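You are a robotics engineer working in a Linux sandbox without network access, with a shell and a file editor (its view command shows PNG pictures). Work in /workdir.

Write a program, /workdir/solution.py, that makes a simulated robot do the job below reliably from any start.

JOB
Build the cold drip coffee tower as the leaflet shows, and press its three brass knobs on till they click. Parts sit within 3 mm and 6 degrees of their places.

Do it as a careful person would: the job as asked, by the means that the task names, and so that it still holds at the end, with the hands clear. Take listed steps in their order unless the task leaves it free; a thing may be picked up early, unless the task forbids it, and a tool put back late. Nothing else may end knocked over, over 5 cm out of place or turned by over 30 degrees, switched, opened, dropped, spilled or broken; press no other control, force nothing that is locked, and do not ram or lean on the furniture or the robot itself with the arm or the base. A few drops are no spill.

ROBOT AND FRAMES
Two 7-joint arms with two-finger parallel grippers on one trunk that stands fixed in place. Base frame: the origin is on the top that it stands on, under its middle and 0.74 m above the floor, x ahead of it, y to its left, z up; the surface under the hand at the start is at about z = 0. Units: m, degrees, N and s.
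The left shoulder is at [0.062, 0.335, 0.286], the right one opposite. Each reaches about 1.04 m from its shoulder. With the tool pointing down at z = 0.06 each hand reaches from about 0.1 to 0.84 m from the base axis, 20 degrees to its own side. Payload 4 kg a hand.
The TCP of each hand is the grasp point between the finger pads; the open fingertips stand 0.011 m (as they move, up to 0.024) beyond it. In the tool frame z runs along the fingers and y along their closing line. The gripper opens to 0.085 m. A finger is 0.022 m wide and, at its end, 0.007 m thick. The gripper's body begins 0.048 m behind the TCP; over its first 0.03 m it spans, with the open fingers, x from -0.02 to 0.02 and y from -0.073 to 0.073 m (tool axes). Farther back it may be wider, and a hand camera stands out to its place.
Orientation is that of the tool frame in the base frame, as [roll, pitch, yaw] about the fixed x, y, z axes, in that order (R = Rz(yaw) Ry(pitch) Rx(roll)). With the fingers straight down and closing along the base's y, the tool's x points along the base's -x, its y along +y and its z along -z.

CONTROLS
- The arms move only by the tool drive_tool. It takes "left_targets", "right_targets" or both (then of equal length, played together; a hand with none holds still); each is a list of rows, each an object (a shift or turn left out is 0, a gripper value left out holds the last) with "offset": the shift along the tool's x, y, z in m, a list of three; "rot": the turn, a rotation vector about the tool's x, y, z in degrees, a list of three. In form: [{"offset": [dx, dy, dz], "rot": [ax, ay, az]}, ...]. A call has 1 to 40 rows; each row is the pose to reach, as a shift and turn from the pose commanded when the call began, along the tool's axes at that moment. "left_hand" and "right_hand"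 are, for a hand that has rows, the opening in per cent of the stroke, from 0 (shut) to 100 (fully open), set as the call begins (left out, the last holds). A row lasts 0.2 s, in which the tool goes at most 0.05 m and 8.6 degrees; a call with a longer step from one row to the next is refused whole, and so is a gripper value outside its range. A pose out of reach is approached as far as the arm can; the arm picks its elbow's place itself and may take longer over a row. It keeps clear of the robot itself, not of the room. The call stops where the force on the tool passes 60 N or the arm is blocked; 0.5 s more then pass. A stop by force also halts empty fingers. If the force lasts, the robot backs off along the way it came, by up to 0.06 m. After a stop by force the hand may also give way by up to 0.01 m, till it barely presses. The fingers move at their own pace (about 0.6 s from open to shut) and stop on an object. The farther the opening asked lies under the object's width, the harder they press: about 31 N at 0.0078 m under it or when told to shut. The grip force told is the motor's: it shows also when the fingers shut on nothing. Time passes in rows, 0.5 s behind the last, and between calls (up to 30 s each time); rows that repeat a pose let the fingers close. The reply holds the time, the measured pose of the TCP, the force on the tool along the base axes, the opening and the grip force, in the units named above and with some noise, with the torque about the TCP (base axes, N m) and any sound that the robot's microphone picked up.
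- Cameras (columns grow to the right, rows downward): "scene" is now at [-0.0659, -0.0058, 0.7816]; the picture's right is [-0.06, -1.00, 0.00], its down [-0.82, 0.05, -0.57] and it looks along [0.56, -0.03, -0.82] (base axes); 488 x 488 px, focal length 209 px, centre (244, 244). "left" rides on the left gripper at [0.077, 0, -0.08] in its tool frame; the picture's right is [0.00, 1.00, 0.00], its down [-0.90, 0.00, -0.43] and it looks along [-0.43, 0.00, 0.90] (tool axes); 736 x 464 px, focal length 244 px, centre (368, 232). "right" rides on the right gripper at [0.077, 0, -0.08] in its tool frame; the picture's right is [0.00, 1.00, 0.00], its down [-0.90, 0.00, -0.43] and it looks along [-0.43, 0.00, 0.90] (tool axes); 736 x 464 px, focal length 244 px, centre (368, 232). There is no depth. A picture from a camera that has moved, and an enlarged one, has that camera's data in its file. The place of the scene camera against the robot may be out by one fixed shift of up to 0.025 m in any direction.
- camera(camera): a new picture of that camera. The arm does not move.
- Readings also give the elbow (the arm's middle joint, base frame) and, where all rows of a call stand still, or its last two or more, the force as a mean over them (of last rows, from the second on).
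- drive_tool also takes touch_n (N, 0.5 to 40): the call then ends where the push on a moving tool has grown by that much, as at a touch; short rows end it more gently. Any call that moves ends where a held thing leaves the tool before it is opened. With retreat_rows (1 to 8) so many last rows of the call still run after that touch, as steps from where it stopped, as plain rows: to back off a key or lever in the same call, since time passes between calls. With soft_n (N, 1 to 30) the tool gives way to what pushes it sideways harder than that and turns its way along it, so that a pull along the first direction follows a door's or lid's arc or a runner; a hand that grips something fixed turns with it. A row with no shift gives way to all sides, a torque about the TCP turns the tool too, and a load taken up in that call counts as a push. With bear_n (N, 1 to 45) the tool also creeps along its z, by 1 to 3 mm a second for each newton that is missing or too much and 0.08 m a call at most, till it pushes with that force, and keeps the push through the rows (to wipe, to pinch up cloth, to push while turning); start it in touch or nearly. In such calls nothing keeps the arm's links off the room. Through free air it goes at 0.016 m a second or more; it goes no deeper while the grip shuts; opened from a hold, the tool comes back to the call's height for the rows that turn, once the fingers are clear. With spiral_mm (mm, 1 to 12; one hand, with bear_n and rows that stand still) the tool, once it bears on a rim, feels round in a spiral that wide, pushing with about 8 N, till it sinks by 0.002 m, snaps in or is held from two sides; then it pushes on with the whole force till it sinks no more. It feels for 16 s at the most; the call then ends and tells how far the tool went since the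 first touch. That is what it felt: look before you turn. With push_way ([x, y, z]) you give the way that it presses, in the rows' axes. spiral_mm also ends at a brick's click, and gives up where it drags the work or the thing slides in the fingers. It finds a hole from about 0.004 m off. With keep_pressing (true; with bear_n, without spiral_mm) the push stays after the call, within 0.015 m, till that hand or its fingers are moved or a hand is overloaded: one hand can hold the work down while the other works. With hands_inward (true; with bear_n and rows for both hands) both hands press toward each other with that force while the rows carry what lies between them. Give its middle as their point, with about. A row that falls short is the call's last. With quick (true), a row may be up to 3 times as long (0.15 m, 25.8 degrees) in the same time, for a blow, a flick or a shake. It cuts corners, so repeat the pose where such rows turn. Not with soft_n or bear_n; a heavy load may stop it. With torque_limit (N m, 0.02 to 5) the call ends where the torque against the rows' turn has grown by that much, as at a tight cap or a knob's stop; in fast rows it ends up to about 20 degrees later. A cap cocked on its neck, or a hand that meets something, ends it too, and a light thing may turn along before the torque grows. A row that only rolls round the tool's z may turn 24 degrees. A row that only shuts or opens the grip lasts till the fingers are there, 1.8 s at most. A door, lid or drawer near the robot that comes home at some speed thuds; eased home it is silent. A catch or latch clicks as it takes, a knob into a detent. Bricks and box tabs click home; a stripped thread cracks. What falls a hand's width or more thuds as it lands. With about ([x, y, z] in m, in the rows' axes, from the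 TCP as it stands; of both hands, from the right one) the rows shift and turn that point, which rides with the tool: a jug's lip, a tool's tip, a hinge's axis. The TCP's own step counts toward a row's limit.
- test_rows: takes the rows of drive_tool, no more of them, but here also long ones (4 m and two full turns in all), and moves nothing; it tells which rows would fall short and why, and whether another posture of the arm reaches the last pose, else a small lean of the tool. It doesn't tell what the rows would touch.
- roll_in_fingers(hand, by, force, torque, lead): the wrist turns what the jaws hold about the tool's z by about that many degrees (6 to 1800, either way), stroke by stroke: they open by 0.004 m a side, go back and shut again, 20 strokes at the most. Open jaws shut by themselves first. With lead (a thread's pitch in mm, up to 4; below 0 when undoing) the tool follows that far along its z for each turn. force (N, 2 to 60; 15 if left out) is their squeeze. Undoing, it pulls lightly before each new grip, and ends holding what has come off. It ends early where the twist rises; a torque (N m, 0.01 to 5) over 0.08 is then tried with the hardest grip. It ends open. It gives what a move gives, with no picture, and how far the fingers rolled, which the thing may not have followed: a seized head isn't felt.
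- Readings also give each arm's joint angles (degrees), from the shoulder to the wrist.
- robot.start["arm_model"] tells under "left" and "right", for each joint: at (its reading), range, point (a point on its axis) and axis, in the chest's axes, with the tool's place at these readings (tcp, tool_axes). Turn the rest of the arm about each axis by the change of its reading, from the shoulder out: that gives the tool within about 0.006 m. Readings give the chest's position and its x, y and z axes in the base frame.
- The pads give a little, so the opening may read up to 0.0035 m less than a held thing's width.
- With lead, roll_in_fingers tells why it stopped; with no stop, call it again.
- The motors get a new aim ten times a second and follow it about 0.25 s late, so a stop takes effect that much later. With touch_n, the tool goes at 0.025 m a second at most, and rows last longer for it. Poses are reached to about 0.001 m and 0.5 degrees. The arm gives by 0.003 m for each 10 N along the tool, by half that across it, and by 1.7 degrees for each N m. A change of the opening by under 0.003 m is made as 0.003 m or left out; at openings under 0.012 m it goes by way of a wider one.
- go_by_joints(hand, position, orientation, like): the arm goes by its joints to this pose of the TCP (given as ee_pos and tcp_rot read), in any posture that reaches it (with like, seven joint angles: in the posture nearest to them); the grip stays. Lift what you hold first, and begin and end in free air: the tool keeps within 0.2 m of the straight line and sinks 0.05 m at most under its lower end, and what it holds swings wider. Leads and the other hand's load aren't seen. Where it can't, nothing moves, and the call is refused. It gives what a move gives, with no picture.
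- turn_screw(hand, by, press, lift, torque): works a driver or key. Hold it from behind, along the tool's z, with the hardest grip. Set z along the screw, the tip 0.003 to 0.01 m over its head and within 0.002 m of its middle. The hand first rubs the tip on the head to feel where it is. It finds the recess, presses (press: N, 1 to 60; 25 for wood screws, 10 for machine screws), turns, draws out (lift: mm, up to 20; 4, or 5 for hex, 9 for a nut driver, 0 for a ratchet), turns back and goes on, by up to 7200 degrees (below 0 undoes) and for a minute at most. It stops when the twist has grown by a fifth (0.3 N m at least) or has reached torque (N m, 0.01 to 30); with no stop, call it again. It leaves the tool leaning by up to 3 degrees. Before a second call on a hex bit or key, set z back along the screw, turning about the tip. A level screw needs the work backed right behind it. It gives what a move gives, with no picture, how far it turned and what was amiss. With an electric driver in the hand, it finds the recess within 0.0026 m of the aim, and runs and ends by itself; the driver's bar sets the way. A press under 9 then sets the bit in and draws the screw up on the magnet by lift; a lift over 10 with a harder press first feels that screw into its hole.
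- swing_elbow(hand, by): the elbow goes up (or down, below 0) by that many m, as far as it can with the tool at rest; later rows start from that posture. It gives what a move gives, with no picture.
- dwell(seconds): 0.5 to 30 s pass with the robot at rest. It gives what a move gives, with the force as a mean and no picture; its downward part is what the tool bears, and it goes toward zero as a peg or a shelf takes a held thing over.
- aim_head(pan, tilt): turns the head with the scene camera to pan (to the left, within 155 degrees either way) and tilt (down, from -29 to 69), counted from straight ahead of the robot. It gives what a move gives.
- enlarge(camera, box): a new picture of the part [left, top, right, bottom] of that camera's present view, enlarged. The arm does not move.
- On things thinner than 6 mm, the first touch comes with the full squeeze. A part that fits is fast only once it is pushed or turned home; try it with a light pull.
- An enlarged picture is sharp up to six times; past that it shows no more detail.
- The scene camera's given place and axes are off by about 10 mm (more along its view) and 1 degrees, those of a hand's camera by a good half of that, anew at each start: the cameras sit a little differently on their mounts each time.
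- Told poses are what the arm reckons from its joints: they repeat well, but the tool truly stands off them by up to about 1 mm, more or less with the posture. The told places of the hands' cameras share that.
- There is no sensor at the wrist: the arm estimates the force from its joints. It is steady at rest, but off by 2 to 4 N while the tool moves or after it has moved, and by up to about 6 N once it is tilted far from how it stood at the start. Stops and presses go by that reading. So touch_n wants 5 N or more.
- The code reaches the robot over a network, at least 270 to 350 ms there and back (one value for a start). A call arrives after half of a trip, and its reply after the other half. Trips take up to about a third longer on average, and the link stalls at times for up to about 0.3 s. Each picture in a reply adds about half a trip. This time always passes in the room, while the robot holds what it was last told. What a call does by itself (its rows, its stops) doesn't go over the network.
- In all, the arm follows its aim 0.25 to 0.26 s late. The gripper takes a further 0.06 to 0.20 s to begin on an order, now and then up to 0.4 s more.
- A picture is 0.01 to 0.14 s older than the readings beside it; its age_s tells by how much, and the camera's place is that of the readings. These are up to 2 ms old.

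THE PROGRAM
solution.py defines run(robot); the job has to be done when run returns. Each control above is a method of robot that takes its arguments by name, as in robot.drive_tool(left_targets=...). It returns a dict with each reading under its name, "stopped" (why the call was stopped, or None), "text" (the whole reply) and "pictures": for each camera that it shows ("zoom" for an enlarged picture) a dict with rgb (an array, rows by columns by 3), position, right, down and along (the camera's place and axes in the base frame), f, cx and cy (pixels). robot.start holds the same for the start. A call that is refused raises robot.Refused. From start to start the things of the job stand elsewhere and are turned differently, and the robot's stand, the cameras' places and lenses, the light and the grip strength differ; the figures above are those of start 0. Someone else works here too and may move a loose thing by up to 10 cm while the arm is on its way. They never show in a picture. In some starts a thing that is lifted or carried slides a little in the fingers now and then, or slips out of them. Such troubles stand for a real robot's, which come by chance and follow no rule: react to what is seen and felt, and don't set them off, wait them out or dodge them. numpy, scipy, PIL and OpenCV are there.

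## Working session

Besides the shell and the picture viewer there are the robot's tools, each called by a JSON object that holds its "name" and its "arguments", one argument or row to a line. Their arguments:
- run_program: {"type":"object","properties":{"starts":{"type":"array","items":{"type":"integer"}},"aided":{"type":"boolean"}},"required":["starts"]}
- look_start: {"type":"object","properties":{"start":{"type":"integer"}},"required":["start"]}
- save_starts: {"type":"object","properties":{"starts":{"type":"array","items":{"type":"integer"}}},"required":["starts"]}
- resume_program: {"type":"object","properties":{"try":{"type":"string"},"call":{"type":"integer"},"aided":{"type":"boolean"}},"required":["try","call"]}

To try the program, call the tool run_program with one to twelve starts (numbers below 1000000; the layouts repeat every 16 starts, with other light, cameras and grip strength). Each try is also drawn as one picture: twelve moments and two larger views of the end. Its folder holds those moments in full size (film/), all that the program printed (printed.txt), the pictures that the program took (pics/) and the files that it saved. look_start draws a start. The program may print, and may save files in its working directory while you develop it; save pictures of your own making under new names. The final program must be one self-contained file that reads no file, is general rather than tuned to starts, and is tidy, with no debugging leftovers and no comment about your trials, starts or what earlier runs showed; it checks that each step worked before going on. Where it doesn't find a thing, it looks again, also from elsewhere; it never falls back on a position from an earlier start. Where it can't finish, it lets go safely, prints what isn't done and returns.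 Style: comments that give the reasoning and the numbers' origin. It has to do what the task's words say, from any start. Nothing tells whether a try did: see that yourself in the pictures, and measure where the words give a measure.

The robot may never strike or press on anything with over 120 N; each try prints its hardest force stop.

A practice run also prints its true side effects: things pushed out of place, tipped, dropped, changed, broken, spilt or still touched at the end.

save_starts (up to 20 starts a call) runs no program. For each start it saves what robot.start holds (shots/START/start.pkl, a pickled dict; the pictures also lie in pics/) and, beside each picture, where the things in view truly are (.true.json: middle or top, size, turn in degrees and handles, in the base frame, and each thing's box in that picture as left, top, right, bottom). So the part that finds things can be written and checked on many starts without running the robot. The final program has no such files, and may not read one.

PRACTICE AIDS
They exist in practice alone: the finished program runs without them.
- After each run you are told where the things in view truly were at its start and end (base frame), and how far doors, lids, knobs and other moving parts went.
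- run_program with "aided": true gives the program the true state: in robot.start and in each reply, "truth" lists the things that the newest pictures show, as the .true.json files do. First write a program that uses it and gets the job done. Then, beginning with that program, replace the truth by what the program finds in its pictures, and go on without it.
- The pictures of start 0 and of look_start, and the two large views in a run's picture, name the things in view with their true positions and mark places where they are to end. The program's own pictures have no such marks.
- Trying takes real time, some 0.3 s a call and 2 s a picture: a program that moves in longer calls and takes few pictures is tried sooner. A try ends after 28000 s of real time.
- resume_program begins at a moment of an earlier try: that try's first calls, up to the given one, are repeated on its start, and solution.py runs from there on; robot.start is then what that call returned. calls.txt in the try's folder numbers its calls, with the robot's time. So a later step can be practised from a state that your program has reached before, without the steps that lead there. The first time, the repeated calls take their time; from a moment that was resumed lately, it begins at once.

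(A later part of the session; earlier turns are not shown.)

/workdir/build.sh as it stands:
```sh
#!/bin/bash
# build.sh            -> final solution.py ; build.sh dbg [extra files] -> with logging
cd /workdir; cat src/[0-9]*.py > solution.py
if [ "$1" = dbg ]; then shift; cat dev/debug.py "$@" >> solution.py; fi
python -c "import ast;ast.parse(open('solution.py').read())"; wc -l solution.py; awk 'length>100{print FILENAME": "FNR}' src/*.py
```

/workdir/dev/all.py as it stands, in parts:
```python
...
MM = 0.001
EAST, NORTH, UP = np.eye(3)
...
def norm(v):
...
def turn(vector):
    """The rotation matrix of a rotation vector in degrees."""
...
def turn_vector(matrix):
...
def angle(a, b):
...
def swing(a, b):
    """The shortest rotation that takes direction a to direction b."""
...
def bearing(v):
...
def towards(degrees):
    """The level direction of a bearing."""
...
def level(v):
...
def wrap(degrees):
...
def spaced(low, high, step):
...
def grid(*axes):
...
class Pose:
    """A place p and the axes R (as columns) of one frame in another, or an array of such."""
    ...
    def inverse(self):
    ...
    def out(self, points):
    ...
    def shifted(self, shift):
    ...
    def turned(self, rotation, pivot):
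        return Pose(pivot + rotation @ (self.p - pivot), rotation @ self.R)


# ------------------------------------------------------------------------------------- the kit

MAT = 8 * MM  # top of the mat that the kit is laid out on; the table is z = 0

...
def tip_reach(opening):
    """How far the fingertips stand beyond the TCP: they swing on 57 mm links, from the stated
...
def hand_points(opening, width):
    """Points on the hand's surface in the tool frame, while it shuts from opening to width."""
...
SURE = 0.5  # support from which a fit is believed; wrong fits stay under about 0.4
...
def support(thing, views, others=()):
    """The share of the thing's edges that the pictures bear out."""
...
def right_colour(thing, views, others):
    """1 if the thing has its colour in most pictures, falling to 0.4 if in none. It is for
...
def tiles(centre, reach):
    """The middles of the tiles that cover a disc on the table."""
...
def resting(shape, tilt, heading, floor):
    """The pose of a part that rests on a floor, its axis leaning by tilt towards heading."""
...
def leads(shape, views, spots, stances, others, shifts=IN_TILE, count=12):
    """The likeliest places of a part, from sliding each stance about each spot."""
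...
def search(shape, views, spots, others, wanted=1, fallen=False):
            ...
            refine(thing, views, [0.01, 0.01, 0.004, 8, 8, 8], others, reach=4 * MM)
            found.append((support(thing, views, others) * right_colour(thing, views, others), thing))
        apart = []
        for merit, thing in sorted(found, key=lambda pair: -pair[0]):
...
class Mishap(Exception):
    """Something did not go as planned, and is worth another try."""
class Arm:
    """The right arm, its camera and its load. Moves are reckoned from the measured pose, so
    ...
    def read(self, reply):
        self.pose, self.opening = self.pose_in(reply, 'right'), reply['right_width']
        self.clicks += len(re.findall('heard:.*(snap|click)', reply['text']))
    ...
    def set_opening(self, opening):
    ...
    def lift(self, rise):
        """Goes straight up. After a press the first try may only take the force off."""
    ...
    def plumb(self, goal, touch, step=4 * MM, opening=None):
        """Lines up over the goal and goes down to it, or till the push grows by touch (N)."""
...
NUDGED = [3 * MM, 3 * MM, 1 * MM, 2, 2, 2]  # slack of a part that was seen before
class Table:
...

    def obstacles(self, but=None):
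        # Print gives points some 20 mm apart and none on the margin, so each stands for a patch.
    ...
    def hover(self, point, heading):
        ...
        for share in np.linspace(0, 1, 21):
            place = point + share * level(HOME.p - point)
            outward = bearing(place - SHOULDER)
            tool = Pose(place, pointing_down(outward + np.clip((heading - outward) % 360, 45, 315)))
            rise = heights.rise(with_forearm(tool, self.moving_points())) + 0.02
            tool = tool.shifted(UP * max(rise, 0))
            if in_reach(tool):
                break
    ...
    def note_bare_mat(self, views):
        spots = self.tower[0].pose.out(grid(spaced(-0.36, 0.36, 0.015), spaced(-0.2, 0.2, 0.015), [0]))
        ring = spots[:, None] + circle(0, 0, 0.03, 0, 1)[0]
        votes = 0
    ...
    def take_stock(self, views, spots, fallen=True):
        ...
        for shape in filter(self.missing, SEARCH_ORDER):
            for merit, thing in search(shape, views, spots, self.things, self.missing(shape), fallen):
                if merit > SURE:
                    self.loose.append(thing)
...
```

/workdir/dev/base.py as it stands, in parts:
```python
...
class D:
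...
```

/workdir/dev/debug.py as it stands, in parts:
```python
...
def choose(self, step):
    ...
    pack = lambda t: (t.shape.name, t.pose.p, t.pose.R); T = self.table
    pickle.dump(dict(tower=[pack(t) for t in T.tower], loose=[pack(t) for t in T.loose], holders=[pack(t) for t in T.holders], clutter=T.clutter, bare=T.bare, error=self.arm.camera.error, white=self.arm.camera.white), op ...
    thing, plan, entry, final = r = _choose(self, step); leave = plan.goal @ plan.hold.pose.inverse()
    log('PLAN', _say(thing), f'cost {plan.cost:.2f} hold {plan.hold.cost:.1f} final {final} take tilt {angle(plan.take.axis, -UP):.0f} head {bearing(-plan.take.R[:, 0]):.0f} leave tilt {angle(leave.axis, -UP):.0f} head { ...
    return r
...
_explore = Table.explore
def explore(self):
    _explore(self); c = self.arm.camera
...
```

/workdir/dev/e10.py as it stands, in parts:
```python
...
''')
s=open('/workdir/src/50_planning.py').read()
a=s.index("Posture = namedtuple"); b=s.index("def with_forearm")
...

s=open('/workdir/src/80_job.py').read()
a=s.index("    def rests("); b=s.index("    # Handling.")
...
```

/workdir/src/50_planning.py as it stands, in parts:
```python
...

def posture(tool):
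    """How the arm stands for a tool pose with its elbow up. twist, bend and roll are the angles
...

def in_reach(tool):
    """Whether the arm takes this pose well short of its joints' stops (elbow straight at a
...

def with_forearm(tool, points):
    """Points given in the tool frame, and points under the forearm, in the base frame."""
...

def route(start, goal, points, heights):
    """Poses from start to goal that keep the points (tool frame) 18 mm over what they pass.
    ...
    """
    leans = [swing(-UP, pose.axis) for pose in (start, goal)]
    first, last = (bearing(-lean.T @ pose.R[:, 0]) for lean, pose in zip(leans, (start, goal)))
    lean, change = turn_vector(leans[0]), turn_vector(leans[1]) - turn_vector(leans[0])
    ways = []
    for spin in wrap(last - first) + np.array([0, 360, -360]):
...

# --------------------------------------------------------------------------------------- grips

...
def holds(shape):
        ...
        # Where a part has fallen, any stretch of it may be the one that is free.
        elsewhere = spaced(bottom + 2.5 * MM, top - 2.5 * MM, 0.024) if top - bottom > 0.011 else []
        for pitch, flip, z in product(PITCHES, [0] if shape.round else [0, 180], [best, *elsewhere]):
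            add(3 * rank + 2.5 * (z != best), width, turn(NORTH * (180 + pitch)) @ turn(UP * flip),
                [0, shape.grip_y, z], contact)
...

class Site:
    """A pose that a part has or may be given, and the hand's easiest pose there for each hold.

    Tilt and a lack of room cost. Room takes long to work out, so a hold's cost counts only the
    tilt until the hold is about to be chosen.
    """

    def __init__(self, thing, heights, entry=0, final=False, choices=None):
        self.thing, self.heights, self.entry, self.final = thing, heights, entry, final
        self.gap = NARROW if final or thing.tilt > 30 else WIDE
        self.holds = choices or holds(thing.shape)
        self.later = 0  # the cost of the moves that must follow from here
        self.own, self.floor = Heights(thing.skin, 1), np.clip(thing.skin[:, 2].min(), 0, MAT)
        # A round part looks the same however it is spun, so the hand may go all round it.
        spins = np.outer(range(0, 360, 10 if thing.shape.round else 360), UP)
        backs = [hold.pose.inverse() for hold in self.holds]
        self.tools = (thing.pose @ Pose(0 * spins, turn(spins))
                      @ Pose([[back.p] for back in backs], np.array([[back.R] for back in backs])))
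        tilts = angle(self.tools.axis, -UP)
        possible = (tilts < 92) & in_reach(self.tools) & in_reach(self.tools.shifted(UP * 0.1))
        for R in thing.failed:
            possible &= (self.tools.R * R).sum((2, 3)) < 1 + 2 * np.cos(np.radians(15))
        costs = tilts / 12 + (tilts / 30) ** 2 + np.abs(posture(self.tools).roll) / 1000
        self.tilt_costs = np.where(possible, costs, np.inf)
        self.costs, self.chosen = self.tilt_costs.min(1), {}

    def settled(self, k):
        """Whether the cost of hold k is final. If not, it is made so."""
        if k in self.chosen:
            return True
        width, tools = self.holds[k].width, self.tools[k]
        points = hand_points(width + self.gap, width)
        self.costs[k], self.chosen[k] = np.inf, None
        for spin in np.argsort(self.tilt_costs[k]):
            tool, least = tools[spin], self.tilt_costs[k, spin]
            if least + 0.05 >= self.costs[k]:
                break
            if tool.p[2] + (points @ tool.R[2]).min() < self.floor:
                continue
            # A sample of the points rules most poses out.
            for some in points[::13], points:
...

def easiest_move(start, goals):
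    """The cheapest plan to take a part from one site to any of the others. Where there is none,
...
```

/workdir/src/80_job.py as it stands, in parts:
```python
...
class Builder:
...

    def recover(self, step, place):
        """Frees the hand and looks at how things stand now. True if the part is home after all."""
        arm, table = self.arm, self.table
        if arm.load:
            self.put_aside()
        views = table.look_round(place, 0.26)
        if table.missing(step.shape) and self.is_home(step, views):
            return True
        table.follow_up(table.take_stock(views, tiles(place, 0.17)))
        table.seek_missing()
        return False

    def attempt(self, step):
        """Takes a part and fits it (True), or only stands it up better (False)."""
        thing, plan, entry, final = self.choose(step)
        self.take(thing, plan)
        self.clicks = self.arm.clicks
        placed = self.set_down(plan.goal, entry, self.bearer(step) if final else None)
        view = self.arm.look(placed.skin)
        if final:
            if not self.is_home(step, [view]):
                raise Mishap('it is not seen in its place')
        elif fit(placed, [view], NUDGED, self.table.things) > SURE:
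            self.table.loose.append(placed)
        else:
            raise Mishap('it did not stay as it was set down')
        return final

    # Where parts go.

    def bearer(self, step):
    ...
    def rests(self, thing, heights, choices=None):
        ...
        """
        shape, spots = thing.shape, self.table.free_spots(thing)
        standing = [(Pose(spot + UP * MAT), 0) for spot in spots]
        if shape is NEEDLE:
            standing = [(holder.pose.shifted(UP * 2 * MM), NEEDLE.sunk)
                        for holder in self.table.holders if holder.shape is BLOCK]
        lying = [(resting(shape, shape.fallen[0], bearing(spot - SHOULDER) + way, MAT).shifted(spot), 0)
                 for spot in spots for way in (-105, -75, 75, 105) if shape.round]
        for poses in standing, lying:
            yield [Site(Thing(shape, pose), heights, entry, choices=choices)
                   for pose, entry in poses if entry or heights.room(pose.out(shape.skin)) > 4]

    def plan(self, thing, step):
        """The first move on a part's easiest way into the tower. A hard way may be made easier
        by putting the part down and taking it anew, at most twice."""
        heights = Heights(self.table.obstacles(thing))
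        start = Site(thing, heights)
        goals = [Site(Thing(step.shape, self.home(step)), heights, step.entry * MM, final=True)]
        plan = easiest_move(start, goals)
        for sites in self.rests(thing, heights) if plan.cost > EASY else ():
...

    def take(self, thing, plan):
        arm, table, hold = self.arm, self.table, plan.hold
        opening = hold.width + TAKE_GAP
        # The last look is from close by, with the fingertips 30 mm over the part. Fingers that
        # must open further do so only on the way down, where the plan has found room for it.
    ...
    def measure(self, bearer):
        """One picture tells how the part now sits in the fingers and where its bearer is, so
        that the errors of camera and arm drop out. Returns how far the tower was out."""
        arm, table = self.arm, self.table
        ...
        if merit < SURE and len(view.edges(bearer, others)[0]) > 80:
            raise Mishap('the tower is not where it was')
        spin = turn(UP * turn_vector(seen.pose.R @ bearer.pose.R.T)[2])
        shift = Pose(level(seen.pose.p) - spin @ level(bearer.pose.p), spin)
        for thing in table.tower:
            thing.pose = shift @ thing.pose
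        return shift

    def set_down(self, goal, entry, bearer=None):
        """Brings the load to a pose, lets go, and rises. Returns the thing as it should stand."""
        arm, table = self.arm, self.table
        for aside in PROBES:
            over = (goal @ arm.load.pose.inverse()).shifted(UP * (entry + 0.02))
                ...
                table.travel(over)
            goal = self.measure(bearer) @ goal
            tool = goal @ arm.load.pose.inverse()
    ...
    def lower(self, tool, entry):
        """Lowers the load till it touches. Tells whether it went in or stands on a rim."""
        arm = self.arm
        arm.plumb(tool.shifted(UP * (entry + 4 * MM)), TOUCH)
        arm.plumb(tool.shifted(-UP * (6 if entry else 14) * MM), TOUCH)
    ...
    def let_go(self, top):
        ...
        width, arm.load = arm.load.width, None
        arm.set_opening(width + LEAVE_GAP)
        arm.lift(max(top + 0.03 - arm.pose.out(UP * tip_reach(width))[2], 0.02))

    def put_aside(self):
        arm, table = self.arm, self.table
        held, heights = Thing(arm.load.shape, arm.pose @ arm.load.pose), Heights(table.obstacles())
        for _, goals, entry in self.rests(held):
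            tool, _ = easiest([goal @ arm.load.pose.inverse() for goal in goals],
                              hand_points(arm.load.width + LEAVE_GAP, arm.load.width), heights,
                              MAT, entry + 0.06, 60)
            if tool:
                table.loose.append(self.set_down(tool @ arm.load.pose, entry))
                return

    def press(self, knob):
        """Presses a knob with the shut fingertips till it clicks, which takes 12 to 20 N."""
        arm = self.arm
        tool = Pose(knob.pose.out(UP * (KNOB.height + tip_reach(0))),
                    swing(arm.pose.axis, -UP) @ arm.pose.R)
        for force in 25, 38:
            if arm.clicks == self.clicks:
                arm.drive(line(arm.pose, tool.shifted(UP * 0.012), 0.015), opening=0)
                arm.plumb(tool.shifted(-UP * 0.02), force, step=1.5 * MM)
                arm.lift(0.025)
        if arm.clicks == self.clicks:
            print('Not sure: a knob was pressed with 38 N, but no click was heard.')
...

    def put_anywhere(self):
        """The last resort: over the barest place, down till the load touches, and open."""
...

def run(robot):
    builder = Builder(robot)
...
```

```bash
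cd /workdir/dev && python - <<'EOF'
from ed import sub
s=open('/workdir/src/50_planning.py').read()
a=s.index("class Site"); b=s.index("def easiest_move")
s=s[:a]+'''class Site:
    """A pose that a part has or may be given, and the hand's easiest pose there for each hold.

    To get there the part travels by entry over or into its bearer, if it has one. Tilt and a
    lack of room cost. Room takes long to work out, so a hold's cost counts only the tilt until
    the hold is about to be chosen.
    """

    def __init__(self, thing, heights, bearer=None, entry=0, choices=None):
        self.thing, self.heights, self.bearer, self.entry = thing, heights, bearer, entry
        self.holds = choices or holds(thing.shape)
        self.gap = NARROW if bearer or thing.tilt > 30 else WIDE
        self.own, self.floor = Heights(thing.skin, 1), np.clip(thing.skin[:, 2].min(), 0, MAT)
        # A round part looks the same however it is spun, so the hand may go all round it.
        spins = np.outer(range(0, 360, 10 if thing.shape.round else 360), UP)
        self.spins = thing.pose @ Pose(0 * spins, turn(spins))
        backs = [hold.pose.inverse() for hold in self.holds]
        backs = Pose([back.p for back in backs], np.array([back.R for back in backs]))
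        self.tilt_costs = np.array([self.tilt_cost(spin @ backs) for spin in self.spins]).T
        self.costs, self.chosen = self.tilt_costs.min(1), {}
        self.later = 0  # the cost of the moves that must follow from here

    def tilt_cost(self, tools):
        tilt = angle(tools.axis, -UP)
        possible = (tilt < 92) & in_reach(tools) & in_reach(tools.shifted(UP * 0.1))
        for R in self.thing.failed:
            possible &= norm(turn_vector(tools.R @ R.T)) > 15
        cost = tilt / 12 + (tilt / 30) ** 2 + np.abs(posture(tools).roll) / 1000
        return np.where(possible, cost, np.inf)

    def settled(self, k):
        """Whether the cost of hold k is final. If not, it is made so."""
        if k in self.chosen:
            return True
        hold = self.holds[k]
        points = hand_points(hold.width + self.gap, hold.width)
        tools = self.spins @ hold.pose.inverse()
        self.costs[k], self.chosen[k] = np.inf, None
        for spin in np.argsort(self.tilt_costs[k]):
            tool, least = tools[spin], self.tilt_costs[k, spin]
            if least + 0.05 >= self.costs[k]:
                break
            if tool.p[2] + (points @ tool.R[2]).min() < self.floor:
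                continue
            # A sample of the points is enough to rule most poses out.
            for some in points[::13], points:
                hand = with_forearm(tool, some)
                room = self.heights.room(hand) * self.own.room(hand)
                cost = least + 24 / 2 ** room if room else np.inf
                if cost >= self.costs[k]:
                    break
            else:
                self.costs[k], self.chosen[k] = cost, tool
        return False


'''+s[b:]
open('/workdir/src/50_planning.py','w').write(s)

s=open('/workdir/src/80_job.py').read()
a=s.index("    def recover("); b=s.index("    # Where parts go.")
s=s[:a]+'''    def recover(self, step, place):
        """Frees the hand and looks at how things stand now. True if the part is home after all."""
        arm, table = self.arm, self.table
        if arm.load:
            self.put_aside()
            table.find_tower()
        views = table.look_round(place, 0.26)
        if table.missing(step.shape) and self.is_home(step, views):
            return True
        table.follow_up(table.take_stock(views, tiles(place, 0.17)))
        table.seek_missing()
        return False

    def attempt(self, step):
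        """Takes a part and fits it (True), or only puts it down in a better way (False)."""
        arm, table, plan = self.arm, self.table, self.choose(step)
        self.take(plan)
        self.clicks = arm.clicks
        placed = self.set_down(plan.leave @ plan.hold.pose, plan.goal)
        view, final = arm.look(placed.skin), plan.goal.bearer in table.tower
        if final:
            if not self.is_home(step, [view]):
                raise Mishap('it is not seen in its place')
        elif fit(placed, [view], NUDGED, table.things) > SURE:
            table.loose.append(placed)
        else:
            raise Mishap('it did not stay as it was set down')
        return final

'''+s[b:]
a=s.index("        shape, spots = thing.shape, self.table.free_spots"); b=s.index("    def plan(")
s=s[:a]+'''        shape, spots = thing.shape, self.table.free_spots(thing)

        def on_mat(tilt, ways):
            poses = [resting(shape, tilt, bearing(spot - SHOULDER) + way, MAT).shifted(spot)
                     for spot in spots for way in ways]
            return [Site(Thing(shape, pose), heights, choices=choices) for pose in poses
                    if heights.room(pose.out(shape.skin)) > 4]

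        if shape is NEEDLE:
            yield [Site(Thing(shape, block.pose.shifted(UP * 2 * MM)), heights, block, shape.sunk,
                        choices) for block in self.table.holders if block.shape is BLOCK]
        else:
            yield on_mat(0, [0] if shape.round else [-90, 0, 90, 180])
        if shape.round:
            yield on_mat(shape.fallen[0], [-105, -75, 75, 105])

'''+s[b:]
s=s.replace('''        goals = [Site(Thing(step.shape, self.home(step)), heights, step.entry * MM, final=True)]
''','''        goals = [Site(Thing(step.shape, self.home(step)), heights, self.bearer(step),
                      step.entry * MM)]
''')
s=s.replace('''    def take(self, thing, plan):
        arm, table, hold = self.arm, self.table, plan.hold
        opening = hold.width + TAKE_GAP
''','''    def take(self, plan):
        arm, table, thing, hold = self.arm, self.table, plan.start.thing, plan.hold
        opening = hold.width + plan.start.gap
''')
s=s.replace('''        spin = turn(UP * turn_vector(seen.pose.R @ bearer.pose.R.T)[2])
        shift = Pose(level(seen.pose.p) - spin @ level(bearer.pose.p), spin)
        for thing in table.tower:
            thing.pose = shift @ thing.pose
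        return shift
''','''        return table.move(bearer, seen.pose)
''')
s=s.replace("Returns how far the tower was out.","Returns how far the bearer was out.")
s=s.replace("raise Mishap('the tower is not where it was')","raise Mishap(f'the {bearer.shape.name} is not where it was')")
s=s.replace('''    def set_down(self, goal, entry, bearer=None):
        """Brings the load to a pose, lets go, and rises. Returns the thing as it should stand."""
        arm, table = self.arm, self.table
''','''    def set_down(self, goal, site):
        """Brings the load to a pose at a site, lets go, and rises. Returns the thing as it should
        stand."""
        arm, table, entry = self.arm, self.table, site.entry
''')
s=s.replace("goal = self.measure(bearer) @ goal","goal = self.measure(site.bearer) @ goal")
s=s.replace("arm.set_opening(width + LEAVE_GAP)","arm.set_opening(width + NARROW)")
a=s.index("    def put_aside("); b=s.index("    def press(")
s=s[:a]+'''    def put_aside(self):
        arm, table = self.arm, self.table
        held, heights = Thing(arm.load.shape, arm.pose @ arm.load.pose), Heights(table.obstacles())
        for sites in self.rests(held, heights, [arm.load]):
            for site in sites:
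                site.settled(0)
            for site in sorted(sites, key=lambda site: site.costs[0]):
                if site.chosen[0]:
                    table.loose.append(self.set_down(site.chosen[0] @ arm.load.pose, site))
                    return
        self.put_anywhere()

    def put_anywhere(self):
        """The last resort: over the barest place, down till the load touches, and open."""
        arm = self.arm
        held = Thing(arm.load.shape, arm.pose @ arm.load.pose)
        for spot in self.table.free_spots(held)[:1]:
            self.table.travel(Pose(arm.pose.p + level(spot - held.middle), arm.pose.R))
        arm.plumb(Pose(level(arm.pose.p), arm.pose.R), TOUCH)
        self.let_go(arm.pose.p[2] + 0.06)

'''+s[b:]
a=s.rindex("    def put_anywhere("); b=s.index("def run(robot)")
s=s[:a].rstrip()+"\n\n\n"+s[b:]
a=s.index("        arm = self.arm\n        tool = Pose(knob.pose"); b=s.index("        if arm.clicks == self.clicks:\n            print")
s=s[:a]+'''        arm, heading = self.arm, bearing(level(-self.arm.pose.R[:, 0] + self.arm.pose.axis))
        tool = upright_tool(knob.pose.out(UP * (KNOB.height + tip_reach(0))), heading)
        for force in 25, 38:
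            if arm.clicks == self.clicks:
                self.table.travel(tool.shifted(UP * 0.012), opening=0)
                arm.plumb(tool.shifted(-UP * 0.02), force, step=1.5 * MM)
                arm.lift(0.025)
'''+s[b:]
s=s.replace("arm, heading = self.arm, bearing(level(-self.arm.pose.R[:, 0] + self.arm.pose.axis))\n        tool = upright_tool(knob.pose.out(UP * (KNOB.height + tip_reach(0))), heading)",
 "arm = self.arm\n        tool = plumb_tool(knob.pose.out(UP * (KNOB.height + tip_reach(0))), heading_of(arm.pose))")
open('/workdir/src/80_job.py','w').write(s)

sub('50','''def posture(tool):''','''def heading_of(tool):
    """Where the camera would face if the tool were swung to point straight down."""
    return bearing(-swing(tool.axis, -UP) @ tool.R[:, 0])


def plumb_tool(place, heading):
    """The tool pointing down at a place, as near to a heading as its last joint allows."""
    outward = bearing(place - SHOULDER)
    return Pose(place, pointing_down(outward + np.clip((heading - outward) % 360, 35, 325)))


def posture(tool):''')
sub('50','''    leans = [swing(-UP, pose.axis) for pose in (start, goal)]
    first, last = (bearing(-lean.T @ pose.R[:, 0]) for lean, pose in zip(leans, (start, goal)))
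    lean, change = turn_vector(leans[0]), turn_vector(leans[1]) - turn_vector(leans[0])
''','''    first, last = heading_of(start), heading_of(goal)
    lean = turn_vector(swing(-UP, start.axis))
    change = turn_vector(swing(-UP, goal.axis)) - lean
''')
sub('50','(heading - outward) % 360, 35, 325)','(heading - outward) % 360, 40, 320)')
sub('70','''            place = point + share * level(HOME.p - point)
            outward = bearing(place - SHOULDER)
            tool = Pose(place, pointing_down(outward + np.clip((heading - outward) % 360, 45, 315)))
''','''            tool = plumb_tool(point + share * level(HOME.p - point), heading)
''')
sub('70','''    def obstacles(self, but=None):''','''    def move(self, thing, seen):
        """Takes a thing to have slid to where it is seen, and with a part of the tower all of
        that. Returns the shift."""
        spin = turn(UP * turn_vector(seen.R @ thing.pose.R.T)[2])
        shift = Pose(level(seen.p) - spin @ level(thing.pose.p), spin)
        for moved in self.tower if thing in self.tower else [thing]:
            moved.pose = shift @ moved.pose
        return shift

    def obstacles(self, but=None):''')
sub('70','''    def explore(self):''','''    def find_tower(self):
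        """Finds the tower anew by its uppermost plate, in case it has been pushed."""
        plate = [thing for thing in self.tower if not thing.shape.round][-1]
        shape, pose = plate.shape, plate.pose
        views = self.look_round(plate.middle, pose.p[2] + 0.2)
        stances = [resting(shape, 0, bearing(pose.R[:, 0]) + by, pose.p[2])
                   for by in range(-45, 46, 5)]
        starts = [lead.pose for lead in leads(shape, views, tiles(pose.p, 0.15), stances, [])]
        seen = Thing(shape, pose)
        fit(seen, views, ON_MAT, [], starts=[pose] + starts)
        self.move(plate, seen.pose)

    def explore(self):''')
sub('70','''        spots = self.tower[0].pose.out(grid(spaced(-0.36, 0.36, 0.015), spaced(-0.2, 0.2, 0.015), [0]))
''','''        spots = grid(spaced(-0.36, 0.36, 0.015), spaced(-0.2, 0.2, 0.015), [0])
        spots = self.tower[0].pose.out(spots)
''')
sub('70','''            for merit, thing in search(shape, views, spots, self.things, self.missing(shape), fallen):
''','''            wanted = self.missing(shape)
            for merit, thing in search(shape, views, spots, self.things, wanted, fallen):
''')
sub('45','''            found.append((support(thing, views, others) * right_colour(thing, views, others), thing))
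''','''            merit = support(thing, views, others) * right_colour(thing, views, others)
            found.append((merit, thing))
''')
sub('50','''        elsewhere = spaced(bottom + 2.5 * MM, top - 2.5 * MM, 0.024) if top - bottom > 0.011 else []
        for pitch, flip, z in product(PITCHES, [0] if shape.round else [0, 180], [best, *elsewhere]):
''','''        more = spaced(bottom + 2.5 * MM, top - 2.5 * MM, 0.024) if top - bottom > 0.011 else []
        for pitch, flip, z in product(PITCHES, [0] if shape.round else [0, 180], [best, *more]):
''')
# debug
sub('dev/debug.py','''    thing, plan, entry, final = r = _choose(self, step); leave = plan.goal @ plan.hold.pose.inverse()
''','''    plan = r = _choose(self, step); leave, thing, final = plan.leave, plan.start.thing, ('HOME' if plan.goal.bearer in T.tower else f'rest {plan.goal.thing.middle * 1e3} tilt {plan.goal.thing.tilt:.0f}')
''')
sub('dev/debug.py',"hold {plan.hold.cost:.1f} final","hold {plan.hold.cost:.1f} w {plan.hold.width * 1e3:.0f} pitch {angle(-plan.hold.pose.axis, UP):.0f}")
sub('dev/debug.py',"clutter=T.clutter,","failed=[t.failed for t in T.loose], clutter=T.clutter,")
EOF
cat > faults.py <<'EOF'


# ---- fault injection (development only)
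_F = dict(drop={}, move=set(), tower=set(), armed=None)
def _schedule(robot):
    m = re.search(r'start(\d+)', os.getcwd())
    seed = int(m.group(1)) if m else int(abs(robot.start['right_ee_pos'][0] * 1e4 + robot.start['left_ee_pos'][1] * 1e6))
    rng = _F['rng'] = np.random.default_rng(seed)
    weights = np.array([2, 1, 1, 1, 1.5, 2, 2, 1, 1, 1, 1.5, 1, 1, 1, 2, 2, 2.])
    for i in rng.choice(17, N_DROPS, replace=False, p=weights / weights.sum()): _F['drop'][int(i)] = rng.uniform(*DROP_SHARE)
    _F['move'] = set(rng.choice(17, N_MOVES, replace=False).tolist())
    if rng.uniform() < P_TOWER: _F['tower'] = {int(rng.integers(17))}
    log('FAULTS', os.getcwd(), seed, {k: round(v, 2) for k, v in sorted(_F['drop'].items())}, _F['move'], _F['tower'])
_take = Builder.take
def take(self, plan):
    i, rng = len(self.table.tower) - 1, _F['rng']
    _take(self, plan)
    if i in _F['drop']: _F['armed'] = _F['drop'].pop(i)
Builder.take = take
_choose2 = Builder.choose
def choose(self, step):
    T, rng = self.table, _F['rng']; i = len(T.tower) - 1
    if i in _F['move']:
        _F['move'].remove(i); thing = [t for t in T.loose if t.shape is step.shape][0]
        tree = cKDTree(T.obstacles(thing)[::5, :2])
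        for _ in range(100):
            d = towards(rng.uniform(0, 360)) * rng.uniform(0.015, 0.1)
            if tree.query((thing.skin[::7] + d)[:, :2])[0].min() > 0.02:
                thing.pose = thing.pose.shifted(d); log('FAULT belief moved', thing.shape.name, d * 1e3); break
    if i in _F['tower']:
        _F['tower'].remove(i); d = towards(rng.uniform(0, 360)) * rng.uniform(0.008, 0.03)
        T.move(T.tower[0], T.tower[0].pose.shifted(d)); log('FAULT tower belief moved', d * 1e3)
    return _choose2(self, step)
Builder.choose = choose
_drive = Arm.drive
def drive(self, path, opening=None, **options):
    if self.load and _F['armed'] is not None:
        k, _F['armed'] = max(2, int(_F['armed'] * len(path))), None
        _drive(self, path[:k]); log('FAULT drop', self.load.shape.name, k, len(path), self.pose.p * 1e3)
        _drive(self, (path[k:] + path[-1:] * 2)[:2], self.load.width + 0.008)
        _drive(self, [self.pose] * 3, 0)
        log('FAULT did not drop')
        return False
    return _drive(self, path, opening, **options)
Arm.drive = drive
_run2 = run
def run(robot):
    _schedule(robot); _run2(robot)
N_DROPS, N_MOVES, P_TOWER, DROP_SHARE = 3, 1, 0.3, (0.15, 0.8)
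EOF
cd .. && ./build.sh dbg dev/faults.py && cd dev && OMP_NUM_THREADS=1 python t8.py 014_start36 && OMP_NUM_THREADS=1 python t14.py 2 1 1 4 15
```

```text
1758 solution.py
014_start36 
  beaker     c 1.9 h0.0 p10 t10/10 HOME 1s 
  long post  c 1.5 h0.0 p0 t0/0 HOME 2s 
  long post  c 0.9 h0.0 p0 t0/0 HOME 1s 
  long post  c 0.8 h0.0 p0 t0/0 HOME 1s 
  shelf      c 2.9 h2.0 p0 t0/0 HOME 0s 
  cup        c 0.1 h0.0 p0 t1/0 HOME 0s 
  sieve      c 0.1 h0.0 p0 t0/0 HOME 1s 
  short post c 0.1 h0.0 p0 t0/0 HOME 2s 
  short post c 0.1 h0.0 p0 t0/0 HOME 1s 
  short post c 0.1 h0.0 p0 t0/0 HOME 1s 
  shelf      c 3.0 h2.0 p0 t0/0 HOME 0s 
  knob       c 0.9 h0.0 p0 t0/0 HOME 2s 
  knob       c 1.5 h0.0 p0 t0/0 HOME 1s 
  knob       c 2.5 h0.0 p0 t1/0 HOME 1s 
  bowl       c 0.0 h0.0 p0 t0/0 HOME 1s 
  needle     c 7.6 h4.5 p0 t1/0 HOME 6s 
  lid        c 0.2 h0.0 p0 t2/0 HOME 0s
[2, 1, 90, 0] long post gap 6 c28.0 h5.5 p90 t10/0 rest90 6s => c17.8 h4.3 p30 t60/30 HOME 2s
[2, 4, 0, 0] shelf gap 4 c 6.5 h6.0 p0 t0/0 HOME 0s
[2, 15, 86, 0] needle gap 37 c33.5 h3.0 p90 t4/4 rest86 21s => c27.6 h6.3 p30 t56/29 rest1 19s => c 7.6 h4.5 p0 t1/0 HOME 6s
```

```bash
cd /workdir/dev && cat > mock.py <<'EOF'
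import lib
from t14 import *
import pickle
class Refused(Exception): pass
class Fake:
    Refused=Refused
    def __init__(s): s.start=pickle.load(open('/workdir/shots/1/start.pkl','rb')); s.pose=HOME; s.w=.085; s.grab=0; s.worst={}; s.n=0
    def reply(s):
        return {'right_ee_pos':s.pose.p,'right_tcp_rot':Rotation.from_matrix(s.pose.R).as_euler('xyz',degrees=True),'right_width':s.w,'text':'heard: snap','stopped':None}
    def drive_tool(s,right_targets,right_hand=None,touch_n=None):
        p0=last=s.pose; s.n+=len(right_targets)
        for r in right_targets:
            s.pose=p0@Pose(r['offset'],turn(r['rot']))
            assert norm(s.pose.p-last.p)<.05 and norm(turn_vector(s.pose.R.T@last.R))<8.6; last=s.pose
            a=posture(s.pose)
            for k in 'stretch','twist','bend','roll':
                v=float(getattr(a,k)); lo,hi=s.worst.get(k,(v,v)); s.worst[k]=round(min(lo,v),2),round(max(hi,v),2)
        if right_hand is not None: s.w=max(right_hand*.00085,s.grab if right_hand==0 else 0)
        return s.reply()
V=loadv('014_start34',10)
lib.fit=lambda *a,**k:1.
lib.Arm.look=lambda *a,**k:V
lib.Table.take_stock=lambda *a,**k:[]
for a in sys.argv[1:]:
    seed=list(map(int,a.split(','))); B,T,t,run,gap=scene(np.random.default_rng(seed),seed[1],seed[2])
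    R=Fake(); B.arm=T.arm=Arm(R); B.arm.read(R.reply()); B.troubles=Mishap,Refused
    tk=Builder.take
    def take(plan): R.grab=plan.hold.width; tk(B,plan); R.grab=0
    B.take=take
    def lower(tool,entry): B.arm.plumb(tool,8); return True
    B.lower=lower
    B.insist(STEPS[seed[1]])
    if STEPS[seed[1]].shape is KNOB: B.clicks=B.arm.clicks; B.press(T.tower[-1])
    print(a,len(T.tower),R.n,R.worst,flush=True)
    if seed[3]==0 and seed[1]<16:
        plan=B.choose(STEPS[seed[1]+1]) if any(x.shape is STEPS[seed[1]+1].shape for x in T.loose) else None
        if plan: B.take(plan); B.recover(STEPS[seed[1]+1],B.arm.pose.p) if False else (B.put_aside(),T.find_tower()); B.withdraw(); print('aside ok',B.arm.load)
EOF
ls ../shots | head -3; export OMP_NUM_THREADS=1; (python mock.py 1,1,90,0 1,1,90,2 1,3,90,0 1,7,90,1 1,9,90,0 1,0,180,0 1,5,90,0 1,14,90,0 1,14,90,1 > a.txt 2>&1 &); python mock.py 1,6,106,0 1,11,90,1 1,13,180,0 1,15,86,1 1,16,143,0 1,16,180,1; cat a.txt
```

```text
0
1
10
1,6,106,0 8 260 {'stretch': (0.45, 0.71), 'twist': (0.0, 57.41), 'bend': (43.97, 102.07), 'roll': (-123.41, 54.96)}
aside ok None
1,11,90,1 13 189 {'stretch': (0.5, 0.66), 'twist': (0.0, 48.3), 'bend': (48.7, 95.91), 'roll': (-137.55, 75.35)}
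1,13,180,0 15 277 {'stretch': (0.31, 0.7), 'twist': (0.0, 102.06), 'bend': (40.41, 89.55), 'roll': (-133.3, 116.45)}
aside ok None
1,15,86,1 17 275 {'stretch': (0.36, 0.69), 'twist': (0.0, 79.2), 'bend': (22.42, 98.44), 'roll': (-131.51, 105.72)}
1,16,143,0 18 186 {'stretch': (0.3, 0.65), 'twist': (0.0, 94.84), 'bend': (37.89, 93.73), 'roll': (-141.53, 65.67)}
1,16,180,1 18 241 {'stretch': (0.32, 0.7), 'twist': (0.0, 106.15), 'bend': (13.32, 93.83), 'roll': (-169.89, 178.15)}
1,1,90,0 3 178 {'stretch': (0.34, 0.72), 'twist': (0.0, 78.46), 'bend': (20.58, 89.55), 'roll': (-110.83, 127.17)}
/workdir/dev/all.py:1076: UserWarning: Gimbal lock detected. Setting third angle to zero since it is not possible to uniquely determine all angles.
  reply = self.read(self.robot.drive_tool(right_targets=self.rows(self.pose, now),
1,1,90,2 3 115 {'stretch': (0.42, 0.56), 'twist': (0.0, 65.35), 'bend': (30.23, 103.11), 'roll': (-56.52, 130.65)}
1,3,90,0 5 101 {'stretch': (0.47, 0.67), 'twist': (0.0, 58.51), 'bend': (53.03, 104.7), 'roll': (-57.68, 138.38)}
aside ok None
1,7,90,1 9 152 {'stretch': (0.4, 0.66), 'twist': (0.0, 50.42), 'bend': (28.16, 104.22), 'roll': (-106.0, 126.9)}
1,9,90,0 11 91 {'stretch': (0.32, 0.56), 'twist': (0.0, 76.76), 'bend': (14.43, 97.34), 'roll': (-56.52, 33.61)}
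aside ok None
1,0,180,0 2 191 {'stretch': (0.32, 0.68), 'twist': (0.0, 103.58), 'bend': (40.18, 101.99), 'roll': (-56.52, 134.1)}
aside ok None
1,5,90,0 7 156 {'stretch': (0.5, 0.71), 'twist': (0.0, 68.36), 'bend': (56.88, 102.6), 'roll': (-129.2, 2.11)}
aside ok None
1,14,90,0 16 104 {'stretch': (0.36, 0.67), 'twist': (0.0, 69.37), 'bend': (24.17, 94.24), 'roll': (-92.08, 54.12)}
aside ok None
1,14,90,1 16 176 {'stretch': (0.37, 0.73), 'twist': (0.0, 68.8), 'bend': (22.6, 118.55), 'roll': (-90.35, 89.78)}/workdir/dev/all.py:1076: UserWarning: Gimbal lock detected. Setting third angle to zero since it is not possible to uniquely determine all angles.
  reply = self.read(self.robot.drive_tool(right_targets=self.rows(self.pose, now),
```

```bash
cd /workdir/dev && python - <<'EOF'
from ed import sub
sub('10','''        return Pose(pivot + rotation @ (self.p - pivot), rotation @ self.R)
''','''        return Pose(pivot + rotation @ (self.p - pivot), rotation @ self.R)


def stacked(poses):
    return Pose([pose.p for pose in poses], np.array([pose.R for pose in poses]))
''')
s=open('/workdir/src/50_planning.py').read()
a=s.index("def in_reach"); b=s.index("def with_forearm")
s=s[:a]+'''def strain(tool):
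    """0 while the arm is well inside its limits, rising to 1 at them. Its elbow is folded at a
    stretch of 0.24 and straight at 0.735; bend stops at 117 and roll at 175; and the wrist should
    neither straighten nor flip over, as its joints would then spin round."""
    _, _, stretch, twist, bend, roll = posture(tool)
    return np.maximum(np.max([(0.30 - stretch) / 0.06, (stretch - 0.71) / 0.025, (twist - 115) / 50,
                              (18 - bend) / 12, (bend - 110) / 7, (np.abs(roll) - 145) / 30], 0), 0)


'''+s[b:]
a=s.index("def route("); b=s.index("# ---------------------------------------------------------------------------------------")
s=s[:a]+'''def raised(way, points, heights):
    """The way at such heights that the points (tool frame) pass 18 mm over what is there. It
    goes no higher than it must, so that what slips out has only a short fall."""
    z = np.array([pose.p[2] + heights.rise(with_forearm(pose, points)) + 0.018 for pose in way])
    # Each row also clears what its neighbours must, as the arm lags and rounds corners.
    z = np.max([z, np.r_[z[1:], way[-1].p[2]], np.r_[way[0].p[2], z[:-1]]], 0)
    z = np.minimum(np.maximum.accumulate(z), np.maximum.accumulate(z[::-1])[::-1])
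    rows = np.arange(len(z))
    z = (z - ROW_RISE * np.abs(rows - rows[:, None])).max(1)
    return [Pose([*pose.p[:2], height], pose.R) for pose, height in zip(way, z)]


def route(start, goal, points, heights):
    """Poses from start to goal: up, across and down. Where the shortest way would strain the arm,
    the hand turns the other way round, or leans only close to the two ends."""
    first, last = heading_of(start), heading_of(goal)
    old, new = (turn_vector(swing(-UP, pose.axis)) for pose in (start, goal))
    spin, ways = wrap(last - first), []
    for power, spin in product((1, 3), (spin, spin - np.copysign(360, spin))):
        turning = abs(spin) + (norm(new - old) if power == 1 else power * (norm(old) + norm(new)))
        count = int(max(norm(level(goal.p - start.p)) / ROW_SHIFT, turning / ROW_TURN)) + 1
        ways.append(raised([Pose(start.p + share * (goal.p - start.p),
                                 turn(old * (1 - share) ** power + new * share ** power)
                                 @ pointing_down(first + share * spin))
                            for share in np.linspace(0, 1, count + 1)], points, heights))
        if strain(stacked(ways[-1])).max() < 0.7:
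            break
    way = min(ways, key=lambda way: strain(stacked(way)).max())
    return line(start, way[0], ROW_RISE) + way + way[-1:] + line(way[-1], goal, ROW_RISE)


'''+s[b:]
open('/workdir/src/50_planning.py','w').write(s)
sub('50','''        backs = [hold.pose.inverse() for hold in self.holds]
        backs = Pose([back.p for back in backs], np.array([back.R for back in backs]))
''','''        backs = stacked([hold.pose.inverse() for hold in self.holds])
''')
sub('50','(tilt < 92) & in_reach(tools) & in_reach(tools.shifted(UP * 0.1))','(tilt < 92) & (strain(tools) + strain(tools.shifted(UP * 0.1)) == 0)')
sub('70','if in_reach(tool):','if not strain(tool):')
EOF
export OMP_NUM_THREADS=1; (python -W ignore mock.py 1,1,90,0 1,9,90,0 1,14,90,1 > a.txt 2>&1 &); python -W ignore mock.py 1,16,180,1 1,15,86,1 1,13,180,0; cat a.txt; cd ..; ./build.sh dbg dev/faults.py
```

```text
1,16,180,1 18 215 {'stretch': (0.32, 0.7), 'twist': (0.0, 106.9), 'bend': (12.53, 93.83), 'roll': (-140.83, 119.35)}
1,15,86,1 17 275 {'stretch': (0.36, 0.69), 'twist': (0.0, 79.2), 'bend': (22.42, 98.44), 'roll': (-131.51, 105.72)}
1,13,180,0 15 278 {'stretch': (0.31, 0.7), 'twist': (0.0, 102.06), 'bend': (40.41, 89.55), 'roll': (-133.3, 116.45)}
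aside ok None
1,1,90,0 3 178 {'stretch': (0.34, 0.72), 'twist': (0.0, 78.46), 'bend': (20.58, 89.55), 'roll': (-110.83, 127.17)}
1,9,90,0 11 91 {'stretch': (0.32, 0.56), 'twist': (0.0, 76.76), 'bend': (14.43, 97.34), 'roll': (-56.52, 33.61)}
aside ok None
1,14,90,1 16 228 {'stretch': (0.37, 0.73), 'twist': (0.0, 68.8), 'bend': (22.6, 112.93), 'roll': (-178.21, 175.69)}
1765 solution.py
```

```bash
cd /workdir/dev && python - <<'EOF'
from ed import sub
sub('50','(np.abs(roll) - 145) / 30]','(np.abs(roll) - 145) / 20]')
sub('50','bend stops at 117 and roll at 175;','bend stops at 117, roll near 170;')
EOF
export OMP_NUM_THREADS=1; python -W ignore mock.py 1,14,90,1; cd ..; ./build.sh dbg dev/faults.py; df -h /workdir | tail -1; du -sh runs
```

```text
1,14,90,1 16 176 {'stretch': (0.37, 0.73), 'twist': (0.0, 68.8), 'bend': (22.6, 118.55), 'roll': (-90.35, 89.78)}
1765 solution.py
/dev/vda        252G  3.0G   79G   4% /
1.6G	runs
```

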